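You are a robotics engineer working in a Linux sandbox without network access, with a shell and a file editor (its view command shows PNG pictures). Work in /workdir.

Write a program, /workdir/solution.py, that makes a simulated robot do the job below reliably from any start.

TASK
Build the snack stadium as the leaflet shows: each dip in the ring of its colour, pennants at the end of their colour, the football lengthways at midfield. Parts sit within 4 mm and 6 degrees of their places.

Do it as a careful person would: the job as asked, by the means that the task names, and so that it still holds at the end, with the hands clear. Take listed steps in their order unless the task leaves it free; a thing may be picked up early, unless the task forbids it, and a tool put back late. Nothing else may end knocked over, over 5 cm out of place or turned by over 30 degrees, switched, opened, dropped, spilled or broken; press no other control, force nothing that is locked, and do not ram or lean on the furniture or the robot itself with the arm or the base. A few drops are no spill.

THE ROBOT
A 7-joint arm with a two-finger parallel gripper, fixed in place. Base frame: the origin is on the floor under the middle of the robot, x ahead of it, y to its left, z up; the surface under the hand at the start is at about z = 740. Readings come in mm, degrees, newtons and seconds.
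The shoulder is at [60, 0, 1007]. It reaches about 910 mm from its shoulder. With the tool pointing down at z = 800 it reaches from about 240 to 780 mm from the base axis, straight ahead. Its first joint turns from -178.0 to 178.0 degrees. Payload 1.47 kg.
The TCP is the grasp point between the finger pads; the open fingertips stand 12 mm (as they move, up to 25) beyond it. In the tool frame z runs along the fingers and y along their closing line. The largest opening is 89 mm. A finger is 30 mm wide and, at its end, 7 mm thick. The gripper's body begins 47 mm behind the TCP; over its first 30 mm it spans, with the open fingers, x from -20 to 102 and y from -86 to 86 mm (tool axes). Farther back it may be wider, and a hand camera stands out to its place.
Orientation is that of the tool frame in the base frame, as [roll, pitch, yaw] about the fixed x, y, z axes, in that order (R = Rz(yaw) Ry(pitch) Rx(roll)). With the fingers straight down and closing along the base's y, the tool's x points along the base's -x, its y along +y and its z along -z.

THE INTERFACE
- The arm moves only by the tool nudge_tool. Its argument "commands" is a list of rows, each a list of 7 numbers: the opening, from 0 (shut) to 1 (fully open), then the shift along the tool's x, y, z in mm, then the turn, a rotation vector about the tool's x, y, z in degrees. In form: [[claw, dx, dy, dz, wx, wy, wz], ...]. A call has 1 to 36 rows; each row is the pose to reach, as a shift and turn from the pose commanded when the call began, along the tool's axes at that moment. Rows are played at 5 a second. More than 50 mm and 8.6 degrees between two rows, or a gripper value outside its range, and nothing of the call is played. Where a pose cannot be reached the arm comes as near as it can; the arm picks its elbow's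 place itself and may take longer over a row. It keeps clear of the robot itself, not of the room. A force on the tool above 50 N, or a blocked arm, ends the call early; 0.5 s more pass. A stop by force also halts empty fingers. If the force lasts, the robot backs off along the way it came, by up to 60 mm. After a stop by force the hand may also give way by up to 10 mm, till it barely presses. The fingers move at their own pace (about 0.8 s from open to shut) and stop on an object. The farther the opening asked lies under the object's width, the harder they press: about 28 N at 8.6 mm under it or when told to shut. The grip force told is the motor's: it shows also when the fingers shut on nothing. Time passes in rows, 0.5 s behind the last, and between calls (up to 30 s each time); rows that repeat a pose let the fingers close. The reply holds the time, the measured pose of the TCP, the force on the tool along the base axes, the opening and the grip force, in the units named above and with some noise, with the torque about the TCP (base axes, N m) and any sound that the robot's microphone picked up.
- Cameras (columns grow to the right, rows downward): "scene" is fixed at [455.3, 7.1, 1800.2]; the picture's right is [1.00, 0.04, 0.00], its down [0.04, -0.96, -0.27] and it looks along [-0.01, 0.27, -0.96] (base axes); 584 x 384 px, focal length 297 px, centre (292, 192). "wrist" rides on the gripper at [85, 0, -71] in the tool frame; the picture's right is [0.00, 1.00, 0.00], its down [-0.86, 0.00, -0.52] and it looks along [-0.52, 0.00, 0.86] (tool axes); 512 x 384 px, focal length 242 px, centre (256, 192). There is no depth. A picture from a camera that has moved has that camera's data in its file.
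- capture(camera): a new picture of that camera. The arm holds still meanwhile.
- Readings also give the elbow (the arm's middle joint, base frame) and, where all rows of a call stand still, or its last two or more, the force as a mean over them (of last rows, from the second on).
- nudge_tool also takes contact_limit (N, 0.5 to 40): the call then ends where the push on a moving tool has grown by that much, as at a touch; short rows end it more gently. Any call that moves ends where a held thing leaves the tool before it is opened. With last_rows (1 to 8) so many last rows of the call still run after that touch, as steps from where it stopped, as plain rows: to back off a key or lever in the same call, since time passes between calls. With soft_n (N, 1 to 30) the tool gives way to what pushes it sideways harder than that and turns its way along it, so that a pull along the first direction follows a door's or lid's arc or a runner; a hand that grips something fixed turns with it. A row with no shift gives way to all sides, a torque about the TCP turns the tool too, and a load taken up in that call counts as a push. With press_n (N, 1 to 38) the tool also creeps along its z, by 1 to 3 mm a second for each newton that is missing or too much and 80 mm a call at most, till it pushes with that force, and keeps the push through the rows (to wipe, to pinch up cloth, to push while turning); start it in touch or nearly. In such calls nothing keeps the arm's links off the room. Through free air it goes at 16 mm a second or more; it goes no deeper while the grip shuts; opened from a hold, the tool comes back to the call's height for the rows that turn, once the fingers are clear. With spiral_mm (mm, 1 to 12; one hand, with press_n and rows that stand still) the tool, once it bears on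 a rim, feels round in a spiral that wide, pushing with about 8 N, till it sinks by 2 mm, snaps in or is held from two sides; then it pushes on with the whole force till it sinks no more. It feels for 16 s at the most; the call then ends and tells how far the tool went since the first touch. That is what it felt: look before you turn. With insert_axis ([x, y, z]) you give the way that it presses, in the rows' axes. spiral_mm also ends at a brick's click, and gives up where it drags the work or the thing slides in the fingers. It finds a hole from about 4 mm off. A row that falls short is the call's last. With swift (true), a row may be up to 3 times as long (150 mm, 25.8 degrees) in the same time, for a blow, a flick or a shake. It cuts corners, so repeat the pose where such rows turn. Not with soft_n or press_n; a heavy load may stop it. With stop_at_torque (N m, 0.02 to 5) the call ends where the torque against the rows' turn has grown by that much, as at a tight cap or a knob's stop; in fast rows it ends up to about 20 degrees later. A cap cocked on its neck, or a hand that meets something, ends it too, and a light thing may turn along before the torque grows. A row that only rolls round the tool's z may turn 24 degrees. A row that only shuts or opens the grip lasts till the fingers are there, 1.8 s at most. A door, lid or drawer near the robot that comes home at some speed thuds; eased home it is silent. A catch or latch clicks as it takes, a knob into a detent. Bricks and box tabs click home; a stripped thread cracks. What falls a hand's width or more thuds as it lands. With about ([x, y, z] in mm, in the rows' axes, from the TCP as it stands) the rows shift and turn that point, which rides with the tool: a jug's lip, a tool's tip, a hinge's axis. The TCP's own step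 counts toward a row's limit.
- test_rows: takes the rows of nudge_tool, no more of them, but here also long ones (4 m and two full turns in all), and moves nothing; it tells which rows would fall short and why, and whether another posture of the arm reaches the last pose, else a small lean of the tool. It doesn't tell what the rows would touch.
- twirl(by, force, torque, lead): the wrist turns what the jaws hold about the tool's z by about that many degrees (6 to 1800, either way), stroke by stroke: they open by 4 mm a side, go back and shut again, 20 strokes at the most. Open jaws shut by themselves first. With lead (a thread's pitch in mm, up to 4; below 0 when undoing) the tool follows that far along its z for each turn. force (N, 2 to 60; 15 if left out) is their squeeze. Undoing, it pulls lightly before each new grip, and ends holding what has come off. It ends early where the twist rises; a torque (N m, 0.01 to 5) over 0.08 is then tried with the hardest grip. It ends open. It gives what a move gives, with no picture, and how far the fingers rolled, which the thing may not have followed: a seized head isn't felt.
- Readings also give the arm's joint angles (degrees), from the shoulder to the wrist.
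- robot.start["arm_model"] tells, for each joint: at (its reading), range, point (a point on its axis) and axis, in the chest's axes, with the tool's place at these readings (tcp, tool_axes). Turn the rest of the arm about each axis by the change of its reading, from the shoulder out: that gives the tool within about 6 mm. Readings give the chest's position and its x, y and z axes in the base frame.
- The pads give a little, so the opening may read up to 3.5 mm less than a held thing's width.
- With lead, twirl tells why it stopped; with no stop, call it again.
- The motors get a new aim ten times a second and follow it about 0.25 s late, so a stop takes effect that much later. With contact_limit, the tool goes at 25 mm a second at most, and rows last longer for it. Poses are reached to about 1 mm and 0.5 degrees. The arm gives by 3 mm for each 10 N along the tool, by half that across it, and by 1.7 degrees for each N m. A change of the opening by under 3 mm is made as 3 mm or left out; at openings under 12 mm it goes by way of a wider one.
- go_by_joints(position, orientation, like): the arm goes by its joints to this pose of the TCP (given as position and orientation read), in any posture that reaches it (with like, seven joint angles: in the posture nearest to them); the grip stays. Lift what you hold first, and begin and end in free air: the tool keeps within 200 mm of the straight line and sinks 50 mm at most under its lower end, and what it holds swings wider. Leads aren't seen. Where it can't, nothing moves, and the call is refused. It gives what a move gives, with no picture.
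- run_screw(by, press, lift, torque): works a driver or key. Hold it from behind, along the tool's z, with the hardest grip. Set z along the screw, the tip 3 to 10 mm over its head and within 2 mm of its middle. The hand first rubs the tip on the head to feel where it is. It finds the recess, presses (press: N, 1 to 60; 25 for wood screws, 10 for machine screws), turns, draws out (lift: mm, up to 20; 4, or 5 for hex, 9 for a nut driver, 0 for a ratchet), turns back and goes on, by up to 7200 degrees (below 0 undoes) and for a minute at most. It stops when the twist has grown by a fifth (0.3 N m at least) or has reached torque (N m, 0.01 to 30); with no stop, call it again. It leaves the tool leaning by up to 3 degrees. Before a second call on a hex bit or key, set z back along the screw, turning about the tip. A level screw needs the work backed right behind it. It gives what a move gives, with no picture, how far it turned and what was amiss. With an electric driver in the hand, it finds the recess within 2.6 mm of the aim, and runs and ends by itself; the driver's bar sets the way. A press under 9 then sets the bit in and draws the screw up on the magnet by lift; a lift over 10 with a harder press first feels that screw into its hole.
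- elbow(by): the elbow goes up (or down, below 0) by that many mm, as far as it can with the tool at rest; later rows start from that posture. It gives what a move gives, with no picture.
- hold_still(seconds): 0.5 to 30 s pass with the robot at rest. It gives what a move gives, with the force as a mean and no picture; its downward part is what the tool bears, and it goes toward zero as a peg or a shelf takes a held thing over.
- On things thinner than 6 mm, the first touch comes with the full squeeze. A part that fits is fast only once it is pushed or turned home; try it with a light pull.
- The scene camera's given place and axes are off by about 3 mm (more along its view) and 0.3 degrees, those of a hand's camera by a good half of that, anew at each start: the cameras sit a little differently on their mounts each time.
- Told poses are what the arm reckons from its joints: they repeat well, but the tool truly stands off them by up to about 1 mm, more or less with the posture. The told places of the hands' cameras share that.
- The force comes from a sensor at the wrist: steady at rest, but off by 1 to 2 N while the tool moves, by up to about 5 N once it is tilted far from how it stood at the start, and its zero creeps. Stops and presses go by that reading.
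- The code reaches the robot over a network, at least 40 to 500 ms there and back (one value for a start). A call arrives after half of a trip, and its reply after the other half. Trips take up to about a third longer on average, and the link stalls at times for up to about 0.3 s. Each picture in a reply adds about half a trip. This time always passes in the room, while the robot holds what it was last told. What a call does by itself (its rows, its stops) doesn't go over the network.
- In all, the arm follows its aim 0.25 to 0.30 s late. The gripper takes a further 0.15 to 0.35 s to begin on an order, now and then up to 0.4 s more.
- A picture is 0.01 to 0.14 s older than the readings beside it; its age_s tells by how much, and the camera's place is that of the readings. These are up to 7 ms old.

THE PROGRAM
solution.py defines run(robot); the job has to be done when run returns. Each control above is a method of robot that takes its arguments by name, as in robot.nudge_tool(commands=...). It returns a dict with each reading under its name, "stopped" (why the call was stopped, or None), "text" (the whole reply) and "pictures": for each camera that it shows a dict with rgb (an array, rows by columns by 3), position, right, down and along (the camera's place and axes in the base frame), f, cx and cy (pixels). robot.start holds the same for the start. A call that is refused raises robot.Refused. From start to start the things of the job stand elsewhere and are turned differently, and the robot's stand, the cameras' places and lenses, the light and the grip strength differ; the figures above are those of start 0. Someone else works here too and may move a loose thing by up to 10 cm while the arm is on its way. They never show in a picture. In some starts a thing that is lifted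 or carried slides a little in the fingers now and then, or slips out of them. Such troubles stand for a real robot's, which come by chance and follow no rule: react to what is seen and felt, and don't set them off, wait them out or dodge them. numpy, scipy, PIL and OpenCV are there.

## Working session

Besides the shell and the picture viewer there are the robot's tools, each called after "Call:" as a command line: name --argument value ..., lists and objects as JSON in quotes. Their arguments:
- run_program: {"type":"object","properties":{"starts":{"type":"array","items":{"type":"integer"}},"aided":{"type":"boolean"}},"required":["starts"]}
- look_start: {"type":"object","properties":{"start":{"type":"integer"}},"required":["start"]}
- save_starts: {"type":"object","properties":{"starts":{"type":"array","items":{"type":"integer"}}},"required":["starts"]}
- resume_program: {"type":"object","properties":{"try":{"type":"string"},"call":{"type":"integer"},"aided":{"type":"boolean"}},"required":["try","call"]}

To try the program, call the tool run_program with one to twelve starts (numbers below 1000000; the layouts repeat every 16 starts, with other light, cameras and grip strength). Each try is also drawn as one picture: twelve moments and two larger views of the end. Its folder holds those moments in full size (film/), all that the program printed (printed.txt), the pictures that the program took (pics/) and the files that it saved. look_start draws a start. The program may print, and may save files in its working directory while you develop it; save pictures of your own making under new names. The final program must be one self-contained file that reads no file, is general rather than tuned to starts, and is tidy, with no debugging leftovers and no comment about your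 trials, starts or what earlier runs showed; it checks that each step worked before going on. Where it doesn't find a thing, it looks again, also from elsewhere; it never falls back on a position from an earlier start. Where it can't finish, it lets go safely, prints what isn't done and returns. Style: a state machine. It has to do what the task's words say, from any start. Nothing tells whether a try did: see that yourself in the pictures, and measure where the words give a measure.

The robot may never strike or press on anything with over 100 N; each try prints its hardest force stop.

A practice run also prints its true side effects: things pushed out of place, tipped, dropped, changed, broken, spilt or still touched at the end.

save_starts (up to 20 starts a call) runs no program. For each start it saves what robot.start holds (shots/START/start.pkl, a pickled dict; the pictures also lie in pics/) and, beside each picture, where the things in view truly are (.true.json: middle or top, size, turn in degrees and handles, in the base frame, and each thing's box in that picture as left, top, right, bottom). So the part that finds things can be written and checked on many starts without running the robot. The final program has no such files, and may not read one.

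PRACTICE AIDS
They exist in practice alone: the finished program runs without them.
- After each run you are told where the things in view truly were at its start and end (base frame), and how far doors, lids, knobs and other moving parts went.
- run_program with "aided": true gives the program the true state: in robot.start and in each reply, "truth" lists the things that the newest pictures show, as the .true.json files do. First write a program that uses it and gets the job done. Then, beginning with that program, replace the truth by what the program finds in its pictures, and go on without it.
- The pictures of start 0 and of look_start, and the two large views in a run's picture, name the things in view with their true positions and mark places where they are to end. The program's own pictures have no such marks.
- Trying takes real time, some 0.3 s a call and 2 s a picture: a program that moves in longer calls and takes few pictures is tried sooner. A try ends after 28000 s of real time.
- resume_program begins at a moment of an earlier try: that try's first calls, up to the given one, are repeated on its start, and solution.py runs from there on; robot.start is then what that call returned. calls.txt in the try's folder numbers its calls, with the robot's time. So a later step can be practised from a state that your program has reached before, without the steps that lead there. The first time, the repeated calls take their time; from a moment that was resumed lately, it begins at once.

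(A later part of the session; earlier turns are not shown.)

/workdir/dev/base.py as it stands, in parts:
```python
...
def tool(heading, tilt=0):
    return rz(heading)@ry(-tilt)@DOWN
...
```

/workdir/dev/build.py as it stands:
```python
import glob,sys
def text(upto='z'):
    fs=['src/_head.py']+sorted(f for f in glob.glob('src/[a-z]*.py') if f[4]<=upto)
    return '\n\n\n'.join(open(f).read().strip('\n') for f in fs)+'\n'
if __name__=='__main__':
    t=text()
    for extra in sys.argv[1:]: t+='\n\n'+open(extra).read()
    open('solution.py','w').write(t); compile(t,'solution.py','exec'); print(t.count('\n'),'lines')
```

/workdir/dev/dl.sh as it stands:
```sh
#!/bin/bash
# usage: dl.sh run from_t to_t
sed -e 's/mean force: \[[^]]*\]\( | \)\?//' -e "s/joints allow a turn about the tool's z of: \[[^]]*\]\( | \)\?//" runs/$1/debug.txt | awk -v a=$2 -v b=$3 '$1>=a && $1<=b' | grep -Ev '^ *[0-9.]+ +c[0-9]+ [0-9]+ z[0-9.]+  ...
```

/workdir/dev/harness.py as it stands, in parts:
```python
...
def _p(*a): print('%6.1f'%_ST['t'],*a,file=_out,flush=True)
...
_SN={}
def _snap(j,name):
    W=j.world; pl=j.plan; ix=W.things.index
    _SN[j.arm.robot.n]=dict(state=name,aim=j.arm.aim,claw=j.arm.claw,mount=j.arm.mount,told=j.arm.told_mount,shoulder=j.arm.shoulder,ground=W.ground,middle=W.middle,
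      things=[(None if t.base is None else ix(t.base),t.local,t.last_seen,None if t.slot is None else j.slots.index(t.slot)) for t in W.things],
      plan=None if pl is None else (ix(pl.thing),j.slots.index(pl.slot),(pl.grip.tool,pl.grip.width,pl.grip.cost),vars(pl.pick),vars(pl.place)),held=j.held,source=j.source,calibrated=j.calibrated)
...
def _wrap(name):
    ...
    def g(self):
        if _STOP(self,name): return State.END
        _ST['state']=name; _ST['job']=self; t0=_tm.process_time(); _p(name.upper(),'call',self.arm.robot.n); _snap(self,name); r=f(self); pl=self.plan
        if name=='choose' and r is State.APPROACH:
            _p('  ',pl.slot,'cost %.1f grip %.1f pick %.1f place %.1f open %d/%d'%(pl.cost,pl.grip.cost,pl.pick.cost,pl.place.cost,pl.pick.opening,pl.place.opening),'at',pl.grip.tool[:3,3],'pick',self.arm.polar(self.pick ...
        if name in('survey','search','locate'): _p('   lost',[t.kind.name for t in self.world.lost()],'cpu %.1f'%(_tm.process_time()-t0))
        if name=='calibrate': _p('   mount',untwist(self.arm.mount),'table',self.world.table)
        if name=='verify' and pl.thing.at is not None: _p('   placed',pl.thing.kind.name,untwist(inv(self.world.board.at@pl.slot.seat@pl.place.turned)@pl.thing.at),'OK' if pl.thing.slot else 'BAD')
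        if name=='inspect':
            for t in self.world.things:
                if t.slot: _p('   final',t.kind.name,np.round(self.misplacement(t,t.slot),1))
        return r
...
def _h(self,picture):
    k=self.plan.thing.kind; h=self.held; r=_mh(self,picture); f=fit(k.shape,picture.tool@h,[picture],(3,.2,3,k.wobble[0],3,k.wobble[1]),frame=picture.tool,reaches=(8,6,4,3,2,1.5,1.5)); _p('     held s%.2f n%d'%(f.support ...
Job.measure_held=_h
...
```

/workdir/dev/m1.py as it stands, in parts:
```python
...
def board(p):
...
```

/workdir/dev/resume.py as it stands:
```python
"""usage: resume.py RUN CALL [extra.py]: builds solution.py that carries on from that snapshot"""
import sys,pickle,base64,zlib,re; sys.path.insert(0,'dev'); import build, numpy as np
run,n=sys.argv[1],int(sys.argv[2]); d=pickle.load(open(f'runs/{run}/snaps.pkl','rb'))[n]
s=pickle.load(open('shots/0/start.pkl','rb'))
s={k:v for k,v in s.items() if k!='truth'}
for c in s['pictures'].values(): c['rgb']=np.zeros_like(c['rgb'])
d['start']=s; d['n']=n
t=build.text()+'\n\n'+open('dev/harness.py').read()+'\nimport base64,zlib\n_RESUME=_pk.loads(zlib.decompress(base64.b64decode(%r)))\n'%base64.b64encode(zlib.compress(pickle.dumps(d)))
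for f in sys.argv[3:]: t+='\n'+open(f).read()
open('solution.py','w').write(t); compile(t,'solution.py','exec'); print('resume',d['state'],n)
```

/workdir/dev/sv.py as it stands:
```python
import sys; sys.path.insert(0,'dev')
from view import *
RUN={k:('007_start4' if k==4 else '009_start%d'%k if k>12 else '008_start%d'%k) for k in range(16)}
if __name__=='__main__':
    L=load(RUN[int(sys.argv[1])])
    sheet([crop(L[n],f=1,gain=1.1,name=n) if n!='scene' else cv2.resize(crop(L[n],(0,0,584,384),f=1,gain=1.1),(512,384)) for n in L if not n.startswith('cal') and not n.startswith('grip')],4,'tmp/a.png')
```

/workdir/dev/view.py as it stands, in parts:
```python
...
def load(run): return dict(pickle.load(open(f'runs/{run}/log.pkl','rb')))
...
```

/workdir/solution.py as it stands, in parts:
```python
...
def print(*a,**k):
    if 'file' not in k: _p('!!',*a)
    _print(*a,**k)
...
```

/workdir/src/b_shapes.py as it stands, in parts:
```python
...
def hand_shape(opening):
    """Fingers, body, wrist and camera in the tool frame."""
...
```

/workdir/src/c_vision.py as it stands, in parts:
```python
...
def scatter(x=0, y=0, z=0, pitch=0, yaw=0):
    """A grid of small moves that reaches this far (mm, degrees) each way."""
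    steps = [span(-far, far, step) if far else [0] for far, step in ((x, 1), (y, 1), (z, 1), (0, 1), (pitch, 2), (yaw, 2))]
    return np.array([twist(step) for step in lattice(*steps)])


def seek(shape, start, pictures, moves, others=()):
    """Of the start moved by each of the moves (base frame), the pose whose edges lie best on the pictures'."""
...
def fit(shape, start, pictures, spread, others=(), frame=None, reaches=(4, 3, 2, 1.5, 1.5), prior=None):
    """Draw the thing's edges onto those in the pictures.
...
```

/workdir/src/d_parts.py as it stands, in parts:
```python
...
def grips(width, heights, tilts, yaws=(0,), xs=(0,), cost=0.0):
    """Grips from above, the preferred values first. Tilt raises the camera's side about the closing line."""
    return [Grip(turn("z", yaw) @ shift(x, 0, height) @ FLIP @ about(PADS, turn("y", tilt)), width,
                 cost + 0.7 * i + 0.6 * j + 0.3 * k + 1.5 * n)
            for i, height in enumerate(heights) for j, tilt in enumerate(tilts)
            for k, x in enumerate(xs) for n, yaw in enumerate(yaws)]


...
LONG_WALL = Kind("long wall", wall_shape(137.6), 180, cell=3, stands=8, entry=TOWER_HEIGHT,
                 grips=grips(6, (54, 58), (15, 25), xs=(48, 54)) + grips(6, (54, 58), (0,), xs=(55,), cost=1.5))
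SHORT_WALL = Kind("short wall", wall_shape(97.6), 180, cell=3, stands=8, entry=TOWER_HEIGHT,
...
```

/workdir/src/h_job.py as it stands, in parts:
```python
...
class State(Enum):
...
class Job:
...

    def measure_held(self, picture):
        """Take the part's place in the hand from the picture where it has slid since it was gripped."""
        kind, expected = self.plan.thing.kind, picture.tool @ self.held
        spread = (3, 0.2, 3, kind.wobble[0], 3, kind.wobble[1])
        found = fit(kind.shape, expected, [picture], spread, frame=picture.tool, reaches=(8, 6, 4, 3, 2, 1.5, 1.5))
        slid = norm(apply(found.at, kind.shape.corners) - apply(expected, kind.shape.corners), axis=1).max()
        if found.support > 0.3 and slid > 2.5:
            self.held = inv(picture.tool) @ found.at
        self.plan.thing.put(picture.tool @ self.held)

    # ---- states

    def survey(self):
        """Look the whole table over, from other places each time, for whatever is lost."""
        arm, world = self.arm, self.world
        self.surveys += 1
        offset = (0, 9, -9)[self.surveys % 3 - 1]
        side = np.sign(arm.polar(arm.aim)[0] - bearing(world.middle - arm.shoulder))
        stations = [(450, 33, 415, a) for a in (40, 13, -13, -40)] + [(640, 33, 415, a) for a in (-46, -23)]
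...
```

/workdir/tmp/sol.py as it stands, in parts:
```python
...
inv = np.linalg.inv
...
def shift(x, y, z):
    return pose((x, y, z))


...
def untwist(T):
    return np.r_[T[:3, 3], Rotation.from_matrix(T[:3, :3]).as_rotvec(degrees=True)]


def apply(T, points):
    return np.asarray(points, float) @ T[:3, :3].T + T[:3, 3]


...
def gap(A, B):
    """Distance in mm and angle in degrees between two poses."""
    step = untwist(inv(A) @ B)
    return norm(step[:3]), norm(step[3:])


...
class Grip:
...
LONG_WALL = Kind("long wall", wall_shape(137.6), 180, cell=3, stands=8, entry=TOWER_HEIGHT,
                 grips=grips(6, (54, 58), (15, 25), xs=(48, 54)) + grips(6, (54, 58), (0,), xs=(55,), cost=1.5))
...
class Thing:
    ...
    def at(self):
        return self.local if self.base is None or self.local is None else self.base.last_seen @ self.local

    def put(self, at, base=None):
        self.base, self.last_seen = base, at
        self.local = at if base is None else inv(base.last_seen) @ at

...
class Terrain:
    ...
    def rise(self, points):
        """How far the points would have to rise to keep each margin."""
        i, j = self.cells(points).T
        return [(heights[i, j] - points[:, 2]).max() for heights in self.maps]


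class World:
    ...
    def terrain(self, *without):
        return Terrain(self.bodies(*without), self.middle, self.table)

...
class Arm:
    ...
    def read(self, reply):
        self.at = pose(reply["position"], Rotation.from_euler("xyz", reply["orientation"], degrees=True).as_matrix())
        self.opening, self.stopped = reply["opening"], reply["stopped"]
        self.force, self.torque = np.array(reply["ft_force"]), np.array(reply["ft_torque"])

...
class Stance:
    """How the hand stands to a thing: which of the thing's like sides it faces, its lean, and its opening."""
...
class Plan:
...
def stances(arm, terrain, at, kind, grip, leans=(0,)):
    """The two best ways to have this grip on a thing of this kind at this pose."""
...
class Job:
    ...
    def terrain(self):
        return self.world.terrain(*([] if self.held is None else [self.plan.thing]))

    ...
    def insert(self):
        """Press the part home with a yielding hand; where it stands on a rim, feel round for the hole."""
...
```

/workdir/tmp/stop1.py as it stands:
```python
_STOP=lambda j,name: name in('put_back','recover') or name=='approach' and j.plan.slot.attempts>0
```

```bash
cd /workdir; python - <<'E'
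import pickle
for r in ('015_start0','015_start1'):
    s=pickle.load(open(f'runs/{r}/snaps.pkl','rb')); print(r,[(k,v['state']) for k,v in s.items()][-6:])
E
cat tmp/stop1.py; python dev/resume.py 015_start0 294 tmp/stop1.py && tail -c 300 solution.py
```

```text
015_start0 [(281, 'verify'), (282, 'choose'), (283, 'approach'), (291, 'grasp'), (293, 'carry'), (294, 'align')]
015_start1 [(264, 'verify'), (265, 'choose'), (266, 'approach'), (274, 'grasp'), (276, 'carry'), (277, 'align')]
_STOP=lambda j,name: name in('put_back','recover') or name=='approach' and j.plan.slot.attempts>0
resume align 294
OZg1b8493f5+ZrRTTvPHX2nxWmq45Kw5p4yqd8v/2Hv2rjZTg9NO+WzTYe1O3LW57E1q0G520+RuLdJSw/LM0wurFwzO7J9eOsqJu6QXVo33y0v8j+rcX1qz1NhFDcuO01rx3NzBfdJGpP9aofJWU4OuZf38IY3f1v4aV5bPHrOMzrbKOYlOx1Ue2vz/AKZ9bkQ=')))

_STOP=lambda j,name: name in('put_back','recover') or name=='approach' and j.plan.slot.attempts>0
```

Call:
resume_program --try "015_start0" --call 294 --aided true

```text
start 0: the program ran to its end; ended at 731 s after 35 calls; force stops 0; side effects: none; picture: runs/019_start0/film.png
truly, at the start (base frame, mm): stadium field middle [363.0, 322.0, 761.0], turned -45.0 degrees; corner tower middle [128.0, 437.0, 778.0], turned -80.0 degrees; corner tower middle [226.0, 529.0, 778.0], turned -32.0 degrees; corner tower middle [502.0, 532.0, 778.0], turned 21.0 degrees; corner tower middle [356.0, 610.0, 778.0], turned -23.0 degrees; long stadium wall middle [174.0, 572.0, 777.0], turned 41.0 degrees; long stadium wall middle [148.0, 602.0, 777.0], turned 41.0 degrees; short stadium wall middle [121.0, 632.0, 777.0], turned 41.0 degrees; short stadium wall middle [95.0, 662.0, 777.0], turned 41.0 degrees; salsa dip middle [512.0, 170.0, 758.0],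 turned -45.0 degrees; guacamole dip middle [463.0, 105.0, 758.0], turned -74.0 degrees; queso dip middle [604.0, 77.0, 758.0], turned -42.0 degrees; sour cream dip middle [508.0, 19.0, 758.0], turned -41.0 degrees; goal post middle [765.0, 302.0, 792.0], turned -16.0 degrees; goal post middle [617.0, 332.0, 792.0], turned -180.0 degrees; scoreboard middle [617.0, 151.0, 767.0], turned 131.0 degrees
truly, at the end (base frame, mm): stadium field middle [363.0, 322.0, 761.0], turned -45.0 degrees; corner tower middle [334.0, 506.0, 789.0], turned -135.0 degrees; corner tower middle [548.0, 296.0, 789.0], turned -45.0 degrees; corner tower middle [179.0, 349.0, 789.0], turned 46.0 degrees; corner tower middle [393.0, 139.0, 789.0], turned -45.0 degrees; long stadium wall middle [174.0, 572.0, 777.0], turned 41.0 degrees; long stadium wall middle [148.0, 602.0, 777.0], turned 41.0 degrees; short stadium wall middle [256.0, 428.0, 781.0], turned 45.0 degrees; short stadium wall middle [471.0, 218.0, 781.0], turned 46.0 degrees; salsa dip middle [371.0, 418.0, 770.0], turned 46.0 degrees; guacamole dip middle [460.0, 332.0, 770.0], turned -43.0 degrees; queso dip middle [268.0, 313.0, 770.0], turned -24.0 degrees; sour cream dip middle [356.0, 227.0, 770.0], turned -10.0 degrees; goal post middle [283.0, 401.0, 804.0], turned -45.0 degrees; goal post middle [444.0, 243.0, 804.0], turned 135.0 degrees; scoreboard middle [617.0, 151.0, 767.0], turned 131.0 degrees
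Not done: the long wall at (0, 110) on the board
Not done: the long wall at (0, -110) on the board
Not done: the scoreboard at (0, 110) on the board
Not done: the blue pennant at (-150, 110) on the board
Not done: the orange pennant at (150, 110) on the board
Not done: the orange pennant at (150, -110) on the board
Not done: the blue pennant at (-150, -110) on the board
```

```bash
cd /workdir; dev/dl.sh 019_start0 0 9999 | grep -v 'Not done'
```

```text
   0.0 ALIGN call 294
   0.0    pic 0 call 295
   0.0      held s0.78 n82 [-0.81 -0.06  1.04 -0.02 -0.77  0.26] SLID
   0.0      fit board s1.00 p0.77 n284 [-0.51  1.43  0.47  0.06 -0.03  0.03]
   0.0      fit tower s0.00 p0.92 n0 [ 0.  0.  0.  0. -0. -0.]
   0.0      fit tower s0.78 p0.78 n141 [ 0.55  0.28 -0.   -0.02  0.09  0.47]
 647.5    pic 1 call 298
 647.5      held s0.71 n80 [ 0.08  0.08 -0.29 -0.   -0.21 -0.03] 
 647.5      fit board s1.00 p0.61 n246 [ 0.1  -0.15  0.02 -0.02  0.    0.  ]
 647.5      fit tower s0.00 p0.83 n0 [ 0.  0.  0. -0.  0. -0.]
 647.5      fit tower s0.77 p0.67 n139 [ 0.18 -0.    0.01 -0.    0.05  0.06]
 647.5 INSERT call 298
 649.7    c299 5  [-1.26 -0.29 82.76 -0.21  2.8  -0.01] F[ 0.14 -0.14 -0.3 ] M[0.01 0.03 0.01] w6.1 g26 
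 654.1    c300 18 co8 [-0.96 -0.35 74.45 -0.21  2.8  -0.01] F[-0.07  0.07 -0.4 ] M[-0.02  0.01  0.  ] w6.1 g27 
 660.8    c301 30 co8 [ 0.18 -0.38 69.52 -0.1   0.   -0.29] F[-0.   0.  -0.4] M[-0.01  0.02  0.01] w6.1 g27 
 668.0    c302 32 pr8so1 [ 0.42 -0.61 -1.73 -0.01  0.3   0.13] F[-1.15  0.35  8.01] M[ 0.03 -0.11 -0.04] w6.1 g27 
 668.0 RELEASE call 302
 670.4    c303 4  z813.4 F[0.0, 0.1, 0.1] M[-0.04, 0.0, 0.01] w25.9 g0 
 672.9    c304 9  z861.5 F[-0.1, -0.2, -0.2] M[0.02, -0.03, 0.0] w25.9 g0 
 672.9 VERIFY call 304
 672.9    pic 2 call 305
 672.9      fit board s0.98 p0.60 n222 [-0.1  -0.1  -0.09 -0.03  0.04  0.07]
 672.9      fit short wall s0.98 p0.78 n165 [ 0.28 -0.52 -0.07  0.02  0.03  0.26]
 672.9    placed short wall [ 0.39 -0.29 -0.07  0.02  0.03  0.28] OK
 672.9 CHOOSE call 305
 672.9    the short wall at (-150, 0) on the board cost 6.9 grip 0.7 pick 1.2 place 5.1 open 26/26 at [13.33 -0.   57.88] pick [ 84. 645. 805. -43.   0.  -8.] place [ 65. 485. 810. -19.   0.  -8.] cpu 1.1
 672.9 APPROACH call 306
 681.1    pic 3 call 308
 681.1      fit short wall s0.99 p0.50 n169 [ 1.42 -0.15  0.23  0.01 -0.01 -0.07]
 685.8    pic 4 call 311
 685.8      fit short wall s0.98 p0.38 n168 [-0.06  0.23  0.03 -0.    0.01 -0.07]
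 690.2    pic 5 call 314
 690.2      fit short wall s0.97 p0.29 n118 [-0.31 -0.28 -0.16  0.   -0.01  0.05]
 690.2 GRASP call 314
 692.8    c315 4  z805.2 F[0.0, -0.1, -0.1] M[0.01, -0.01, 0.01] w6.1 g26 
 694.8    c316 5 co5 z835.6 F[0.0, -0.1, -0.4] M[0.01, 0.0, -0.01] w6.1 g27 
 694.8 CARRY call 316
 699.2 ALIGN call 317
 699.2    pic 6 call 318
 699.2      held s0.82 n80 [-1.21  0.09  0.29  0.   -0.52 -0.01] 
 699.2      fit board s0.98 p0.74 n293 [-0.22 -0.85  0.11  0.04  0.06  0.  ]
 699.2      fit tower s0.00 p0.00 n0 [ 0. -0. -0.  0. -0. -0.]
 699.2      fit tower s0.67 p0.69 n125 [-0.26  0.06 -0.01  0.   -0.04  0.51]
 703.1    pic 7 call 321
 703.1      held s0.79 n80 [-1.2   0.09  0.17 -0.   -0.55 -0.01] 
 703.1      fit board s1.00 p0.75 n239 [-0.13 -0.03  0.05 -0.03 -0.03  0.04]
 703.1      fit tower s0.00 p0.66 n0 [ 0. -0.  0.  0. -0.  0.]
 703.1      fit tower s0.64 p0.70 n166 [ 0.17 -0.13  0.01  0.01  0.04  0.01]
 703.1 INSERT call 321
 705.3    c322 5  [-0.33 -0.28 82.61 -0.04  2.62  0.02] F[-0.07  0.07 -0.2 ] M[-0.03  0.    0.  ] w6.1 g28 
 709.7    c323 18 co8 [-0.72  0.77 74.81 -0.04  2.62  0.02] F[ 0.28 -0.   -0.5 ] M[-0.01  0.05  0.01] w6.1 g27 
 716.4    c324 30 co8 [-0.17  0.64 70.95 -0.04  0.42 -0.28] F[ 0.21 -0.36 -0.6 ] M[0.03 0.04 0.02] w6.1 g27 
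 723.6    c325 32 pr8so1 [ 0.2   0.85 -0.3   0.16  0.22  0.04] F[ 0.25 -0.35  7.8 ] M[-0.04  0.04 -0.02] w6.1 g27 
 723.6 RELEASE call 325
 726.1    c326 4  z809.2 F[0.1, 0.0, 0.0] M[-0.02, 0.02, 0.0] w25.9 g0 
 728.7    c327 9  z861.7 F[0.1, 0.1, 0.0] M[-0.03, 0.0, 0.0] w25.9 g0 
 728.7 VERIFY call 327
 728.7    pic 8 call 328
 728.7      fit board s0.98 p0.75 n218 [-0.12 -0.2  -0.35  0.03 -0.   -0.01]
 728.7      fit short wall s0.99 p0.35 n161 [-0.12  0.51 -0.03 -0.02  0.05 -0.05]
 728.7    placed short wall [-0.4   0.53 -0.03 -0.02  0.05  0.06] OK
 728.7 CHOOSE call 328
 728.7 FINISH call 328
```

```bash
cd /workdir; cat >> dev/lib.py <<'E'
class _FakeRobot:
    Refused=Exception
    def __init__(s): s.start=pickle.load(open('shots/0/start.pkl','rb'))
def snaps(run): return pickle.load(open(f'runs/{run}/snaps.pkl','rb'))
def job(run,n):
    d=snaps(run)[n]; j=Job(_FakeRobot()); W=j.world
    j.arm.aim,j.arm.claw,j.arm.mount,j.arm.told_mount,j.arm.shoulder=d['aim'],d['claw'],d['mount'],d['told'],d['shoulder']; j.arm.at=j.arm.aim; W.ground,W.middle=d['ground'],d['middle']
    for t,(b,l,s,k) in zip(W.things,d['things']): t.base,t.local,t.last_seen,t.slot=None if b is None else W.things[b],l,s,None if k is None else j.slots[k]
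    if d['plan']: a,b,g,p,q=d['plan']; j.plan=Plan(0,W.things[a],j.slots[b],Grip(*g),Stance(**p),Stance(**q))
    j.held,j.source=d['held'],d['source']; return j
E
cat > tmp/p1.py <<'E'
import sys; sys.path.insert(0,'dev')
from lib import *
j=job('019_start0',328); W=j.world
for t in W.things:
    if t.kind is LONG_WALL:
        ter=W.terrain(t)
        for g in t.kind.grips:
            print(g.tool[:3,3],round(g.cost,1),[round(s.cost,1) for s in stances(j.arm,ter,t.at,t.kind,g,(0,4,-4,8))],[[round(s.cost,1) for s in stances(j.arm,ter,W.board.at@sl.seat,t.kind,g)] for sl in j.slots if sl.kind is t.kind], np.round(ter.rise(apply(t.at@g.tool,hand_shape(15).skin)),1),np.round(ter.rise(apply(W.board.at@j.slots[11].seat@g.tool,hand_shape(15).skin)),1))
E
python tmp/p1.py
```

```text
[44.89 -0.   53.59] 0.0 [np.float64(1.1), np.float64(2.7)] [[], []] [-18.5 -11.1   5.5] [ 8.5 15.1 24.4]
[50.89 -0.   53.59] 0.3 [np.float64(1.1), np.float64(2.7)] [[], []] [-18.5 -11.1   5.5] [11.1 16.4 24.4]
[42.93 -0.   52.88] 0.6 [np.float64(1.1), np.float64(2.7)] [[], []] [-13.6  -5.3   9.7] [ 7.9 16.1 26.1]
[48.93 -0.   52.88] 0.9 [np.float64(1.1), np.float64(2.7)] [[], []] [-13.6  -5.3   9.7] [14.  18.1 26.1]
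[44.89 -0.   57.59] 0.7 [np.float64(1.1), np.float64(2.7)] [[], []] [-22.5 -15.1   1.5] [ 4.5 11.1 20.4]
[50.89 -0.   57.59] 1.0 [np.float64(1.1), np.float64(2.7)] [[], []] [-22.5 -15.1   1.5] [ 7.1 12.4 20.4]
[42.93 -0.   56.88] 1.3 [np.float64(1.1), np.float64(2.7)] [[], []] [-17.6  -9.3   5.7] [ 3.9 12.1 22.1]
[48.93 -0.   56.88] 1.6 [np.float64(1.1), np.float64(2.7)] [[], []] [-17.6  -9.3   5.7] [10.  14.1 22.1]
[55.  0. 54.] 1.5 [np.float64(1.1), np.float64(2.7)] [[], []] [-23.8 -15.1   0.6] [ 9. 13. 21.]
[55.  0. 58.] 2.2 [np.float64(1.1), np.float64(2.7)] [[], []] [-27.8 -19.1  -3.4] [ 5.  9. 17.]
[44.89 -0.   53.59] 0.0 [np.float64(1.2), np.float64(2.5)] [[], []] [-19.2 -12.3   4.8] [ 8.5 15.1 24.4]
[50.89 -0.   53.59] 0.3 [np.float64(1.2), np.float64(2.4)] [[], []] [-19.2 -10.7   4.8] [11.1 16.4 24.4]
[42.93 -0.   52.88] 0.6 [np.float64(1.2), np.float64(2.5)] [[], []] [-14.3  -6.    9. ] [ 7.9 16.1 26.1]
[48.93 -0.   52.88] 0.9 [np.float64(1.2), np.float64(2.4)] [[], []] [-14.3  -7.6   7.2] [14.  18.1 26.1]
[44.89 -0.   57.59] 0.7 [np.float64(1.2), np.float64(2.5)] [[], []] [-23.2 -16.3   0.8] [ 4.5 11.1 20.4]
[50.89 -0.   57.59] 1.0 [np.float64(1.2), np.float64(2.4)] [[], []] [-23.2 -14.7   0.8] [ 7.1 12.4 20.4]
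[42.93 -0.   56.88] 1.3 [np.float64(1.2), np.float64(2.5)] [[], []] [-18.3 -10.    5. ] [ 3.9 12.1 22.1]
[48.93 -0.   56.88] 1.6 [np.float64(1.2), np.float64(2.4)] [[], []] [-18.3 -11.6   3.2] [10.  14.1 22.1]
[55.  0. 54.] 1.5 [np.float64(1.1), np.float64(2.4)] [[], []] [-24.5 -15.8  -0.1] [ 9. 13. 21.]
[55.  0. 58.] 2.2 [np.float64(1.1), np.float64(2.4)] [[], []] [-28.5 -19.8  -4.1] [ 5.  9. 17.]
```

```bash
cd /workdir; cat > dev/ed.py <<'E'
def sub(f,a,b):
    f='src/'+f if '/' not in f else f
    s=open(f).read(); assert s.count(a)==1,(f,a,s.count(a)); open(f,'w').write(s.replace(a,b))
def cut(f,a,b,new):
    f='src/'+f if '/' not in f else f
    s=open(f).read(); assert s.count(a)==1,(f,a,s.count(a)); i=s.index(a); k=s.index(b,i+1) if b else len(s); open(f,'w').write(s[:i]+new+s[k:])
E
PYTHONPATH=dev python - <<'E'
from ed import *
sub('d_parts.py',"grips(6, (54, 58), (15, 25), xs=(48, 54)) + grips(6, (54, 58), (0,), xs=(55,), cost=1.5))","grips(6, (54, 58, 62, 66), (22, 15, 30, 5), xs=(20, 12)))")
cut('h_job.py',"    def measure_held","    # ---- states",'''    def measure_held(self, picture):
        """Take the part's place in the hand from the picture where it has slid since it was gripped."""
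        kind, tool = self.plan.thing.kind, picture.tool
        expected, spread = tool @ self.held, (3, 0.2, 3, kind.wobble[0], 3, kind.wobble[1])
        found = fit(kind.shape, expected, [picture], spread, frame=tool, reaches=(3, 2, 1.5, 1.5))
        if found.support < 0.6:
            start = seek(kind.shape, expected, [picture], tool @ scatter(x=6, z=12, pitch=10) @ inv(tool))
            other = fit(kind.shape, start, [picture], spread, frame=tool, reaches=(3, 2, 1.5, 1.5))
            found = other if other.support > found.support + 0.1 else found
        middle = shift(*kind.shape.corners.mean(0))
        distance, angle = gap(expected @ middle, found.at @ middle)
        if found.support > 0.3 and (distance > 2 or angle > 2):
            self.held = inv(tool) @ found.at
        self.plan.thing.put(tool @ self.held)

''')
sub('dev/harness.py',"reaches=(8,6,4,3,2,1.5,1.5)); _p('     held s%.2f n%d'%(f.support,f.count),untwist(inv(picture.tool)@f.at@inv(h)),'SLID' if self.held is not h else '')","reaches=(3,2,1.5,1.5)); _p('     held s%.2f n%d'%(f.support,f.count),untwist(inv(picture.tool)@f.at@inv(h)),'SLID %s'%untwist(self.held@inv(h)) if self.held is not h else '')")
sub('dev/harness.py',"        if _STOP(self,name): return State.END\n        _ST['state']=name; _ST['job']=self; t0=_tm.process_time(); _p(name.upper(),'call',self.arm.robot.n); _snap(self,name); r=f(self); pl=self.plan","        _snap(self,name)\n        if _STOP(self,name): return State.END\n        _ST['state']=name; _ST['job']=self; t0=_tm.process_time(); _p(name.upper(),'call',self.arm.robot.n); r=f(self); pl=self.plan")
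sub('dev/harness.py',"    _SN[j.arm.robot.n]=dict(","    if j.arm.robot.n not in _SN or name not in('finish',): _SN[j.arm.robot.n]=dict(")
E
python tmp/p1.py | head -32 | cut -c1-200 | sed 's/np.float64//g'; python - <<'E'
import pickle
s=pickle.load(open('runs/019_start0/snaps.pkl','rb')); s[328]['state']='choose'; pickle.dump(s,open('runs/019_start0/snaps.pkl','wb'))
E
head -5 runs/019_start0/calls.txt; tail -3 runs/019_start0/calls.txt; python dev/resume.py 019_start0 328 tmp/stop1.py
```

```text
[15.5  -0.   53.13] 0.0 [(1.1), (2.9)] [[(2.9), (3.0)], [(2.9), (3.0)]] [-15.2  -6.8   8.3] [-22.5 -18.5  16.2]
[ 7.5  -0.   53.13] 0.3 [(1.1), (2.9)] [[(1.4), (1.4)], [(1.3), (1.4)]] [-15.2  -8.4   6.7] [-22.5 -18.5  14.3]
[16.89 -0.   53.59] 0.6 [(1.1), (2.9)] [[(2.9), (3.0)], [(2.2), (2.9)]] [-18.6 -10.    5.4] [-23.8 -19.7  17.9]
[ 8.89 -0.   53.59] 0.9 [(1.1), (2.9)] [[(1.4), (1.4)], [(1.3), (1.4)]] [-18.6 -10.    5.4] [-23.8 -19.7  16.6]
[14.   -0.   52.39] 1.2 [(1.9), (4.8)] [[(5.3), (5.4)], [(2.9), (3.0)]] [-10.8  -2.7  12. ] [-21.5   3.7  14.8]
[ 6.   -0.   52.39] 1.5 [(1.1), (5.3)] [[(1.4), (1.4)], [(1.3), (1.4)]] [-10.8  -4.1  10.2] [-21.5 -17.4  11.7]
[18.95 -0.   53.95] 1.8 [(1.1), (2.9)] [[(1.3), (2.2)], [(2.1), (2.2)]] [-22.4 -14.1   1.6] [-25.9  -1.4  20. ]
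[10.95 -0.   53.95] 2.1 [(1.1), (2.9)] [[(1.4), (1.4)], [(1.3), (1.4)]] [-22.4 -13.7   2. ] [-26.  -21.9  19.5]
[15.5  -0.   57.13] 0.7 [(1.1), (2.9)] [[(2.9), (3.0)], [(2.9), (3.0)]] [-19.2 -10.8   4.3] [-26.5 -22.5  12.2]
[ 7.5  -0.   57.13] 1.0 [(1.1), (2.9)] [[(1.4), (1.4)], [(1.3), (1.4)]] [-19.2 -12.4   2.7] [-26.5 -22.5  10.3]
[16.89 -0.   57.59] 1.3 [(1.1), (2.9)] [[(2.9), (3.0)], [(2.2), (2.9)]] [-22.6 -14.    1.4] [-27.8 -23.7  13.9]
[ 8.89 -0.   57.59] 1.6 [(1.1), (2.9)] [[(1.4), (1.4)], [(1.3), (1.4)]] [-22.6 -14.    1.4] [-27.8 -23.7  12.6]
[14.   -0.   56.39] 1.9 [(1.1), (4.0)] [[(1.3), (1.4)], [(1.3), (2.2)]] [-14.8  -6.7   8. ] [-25.5  -0.3  10.8]
[ 6.   -0.   56.39] 2.2 [(1.1), (4.6)] [[(1.4), (1.4)], [(1.3), (1.4)]] [-14.8  -8.1   6.2] [-25.5 -21.4   7.7]
[18.95 -0.   57.95] 2.5 [(1.1), (2.9)] [[(1.3), (2.2)], [(2.1), (2.2)]] [-26.4 -18.1  -2.4] [-30.   -5.4  16. ]
[10.95 -0.   57.95] 2.8 [(1.1), (2.9)] [[(1.4), (1.4)], [(1.3), (1.4)]] [-26.4 -17.7  -2. ] [-30.  -25.9  15.5]
[15.5  -0.   61.13] 1.4 [(1.1), (2.9)] [[(1.3), (1.4)], [(1.3), (1.4)]] [-23.2 -14.8   0.3] [-30.5 -26.5   8.2]
[ 7.5  -0.   61.13] 1.7 [(1.1), (2.9)] [[(1.4), (1.4)], [(1.3), (1.4)]] [-23.2 -16.4  -1.3] [-30.5 -26.5   6.3]
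[16.89 -0.   61.59] 2.0 [(1.1), (2.9)] [[(2.9), (3.0)], [(2.2), (2.9)]] [-26.6 -18.   -2.6] [-31.8 -27.7   9.9]
[ 8.89 -0.   61.59] 2.3 [(1.1), (2.9)] [[(1.4), (1.4)], [(1.3), (1.4)]] [-26.6 -18.   -2.6] [-31.8 -27.7   8.6]
[14.   -0.   60.39] 2.6 [(1.1), (4.1)] [[(1.3), (1.4)], [(1.3), (1.4)]] [-18.8 -10.7   4. ] [-29.5  -4.3   6.8]
[ 6.   -0.   60.39] 2.9 [(1.1), (4.7)] [[(1.4), (1.4)], [(1.3), (1.4)]] [-18.8 -12.1   2.2] [-29.5 -25.4   3.7]
[18.95 -0.   61.95] 3.2 [(1.1), (2.9)] [[(1.3), (2.2)], [(2.1), (2.2)]] [-30.4 -22.1  -6.4] [-34.   -9.4  12. ]
[10.95 -0.   61.95] 3.5 [(1.1), (2.9)] [[(1.4), (1.4)], [(1.2), (1.3)]] [-30.4 -21.7  -6. ] [-34.  -29.9  11.5]
[15.5  -0.   65.13] 2.1 [(1.1), (2.9)] [[(1.3), (1.4)], [(1.3), (1.4)]] [-27.2 -18.8  -3.7] [-34.5  -5.6   4.2]
[ 7.5  -0.   65.13] 2.4 [(1.1), (2.9)] [[(1.4), (1.4)], [(1.3), (1.4)]] [-27.2 -20.4  -5.3] [-34.5 -30.5   2.3]
[16.89 -0.   65.59] 2.7 [(1.1), (2.9)] [[(1.3), (1.4)], [(1.3), (1.4)]] [-30.6 -22.   -6.6] [-35.8 -31.7   5.9]
[ 8.89 -0.   65.59] 3.0 [(1.1), (2.9)] [[(1.4), (1.4)], [(1.3), (1.4)]] [-30.6 -22.   -6.6] [-35.8 -31.7   4.6]
[14.   -0.   64.39] 3.3 [(1.1), (4.2)] [[(1.3), (1.4)], [(1.3), (1.4)]] [-22.8 -14.7   0. ] [-33.5  -8.3   2.8]
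[ 6.   -0.   64.39] 3.6 [(1.1), (4.8)] [[(1.2), (1.2)], [(1.1), (1.2)]] [-22.8 -14.7  -1.8] [-33.5 -29.4  -0.3]
[18.95 -0.   65.95] 3.9 [(1.1), (2.9)] [[(1.3), (1.4)], [(1.3), (1.4)]] [-34.4 -26.1 -10.4] [-38.  -13.4   8. ]
[10.95 -0.   65.95] 4.2 [(1.1), (2.9)] [[(1.4), (1.4)], [(1.2), (1.3)]] [-34.4 -25.7 -10. ] [-38.  -33.9   7.5]
1 1.5 s nudge_tool
2 7.7 s nudge_tool
3 7.9 s capture
4 11.0 s nudge_tool
5 11.2 s capture
327 728.7 s nudge_tool
328 728.9 s capture
329 731.2 s nudge_tool
resume choose 328Exception ignored on flushing sys.stdout:
BrokenPipeError: [Errno 32] Broken pipe
```

```bash
cd /workdir; python dev/resume.py 015_start0 294 tmp/stop1.py
```

```text
resume align 294
```

Call:
resume_program --try "015_start0" --call 294 --aided true

```text
start 0: the program ran to its end; ended at 1096 s after 210 calls; force stops 0; side effects: none; picture: runs/020_start0/film.png
truly, at the start (base frame, mm): stadium field middle [363.0, 322.0, 761.0], turned -45.0 degrees; corner tower middle [128.0, 437.0, 778.0], turned -80.0 degrees; corner tower middle [226.0, 529.0, 778.0], turned -32.0 degrees; corner tower middle [502.0, 532.0, 778.0], turned 21.0 degrees; corner tower middle [356.0, 610.0, 778.0], turned -23.0 degrees; long stadium wall middle [174.0, 572.0, 777.0], turned 41.0 degrees; long stadium wall middle [148.0, 602.0, 777.0], turned 41.0 degrees; short stadium wall middle [121.0, 632.0, 777.0], turned 41.0 degrees; short stadium wall middle [95.0, 662.0, 777.0], turned 41.0 degrees; salsa dip middle [512.0, 170.0, 758.0], turned -45.0 degrees; guacamole dip middle [463.0, 105.0, 758.0], turned -74.0 degrees; queso dip middle [604.0, 77.0, 758.0], turned -42.0 degrees; sour cream dip middle [508.0, 19.0, 758.0], turned -41.0 degrees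; goal post middle [765.0, 302.0, 792.0], turned -16.0 degrees; goal post middle [617.0, 332.0, 792.0], turned -180.0 degrees; scoreboard middle [617.0, 151.0, 767.0], turned 131.0 degrees
truly, at the end (base frame, mm): stadium field middle [363.0, 322.0, 761.0], turned -45.0 degrees; corner tower middle [334.0, 506.0, 789.0], turned -134.0 degrees; corner tower middle [548.0, 295.0, 789.0], turned -45.0 degrees; corner tower middle [180.0, 349.0, 789.0], turned 45.0 degrees; corner tower middle [393.0, 139.0, 789.0], turned -45.0 degrees; long stadium wall middle [287.0, 244.0, 781.0], turned 135.0 degrees; long stadium wall middle [441.0, 401.0, 781.0], turned 135.0 degrees; short stadium wall middle [257.0, 428.0, 781.0], turned 45.0 degrees; short stadium wall middle [470.0, 217.0, 781.0], turned 45.0 degrees; salsa dip middle [371.0, 418.0, 770.0], turned 46.0 degrees; guacamole dip middle [460.0, 332.0, 770.0], turned -43.0 degrees; queso dip middle [268.0, 313.0, 770.0], turned -24.0 degrees; sour cream dip middle [356.0, 227.0, 770.0], turned -10.0 degrees; goal post middle [283.0, 401.0, 804.0], turned -45.0 degrees; goal post middle [444.0, 243.0, 804.0], turned 135.0 degrees; scoreboard middle [440.0, 402.0, 823.0], turned -45.0 degrees
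The snack stadium is built.
```

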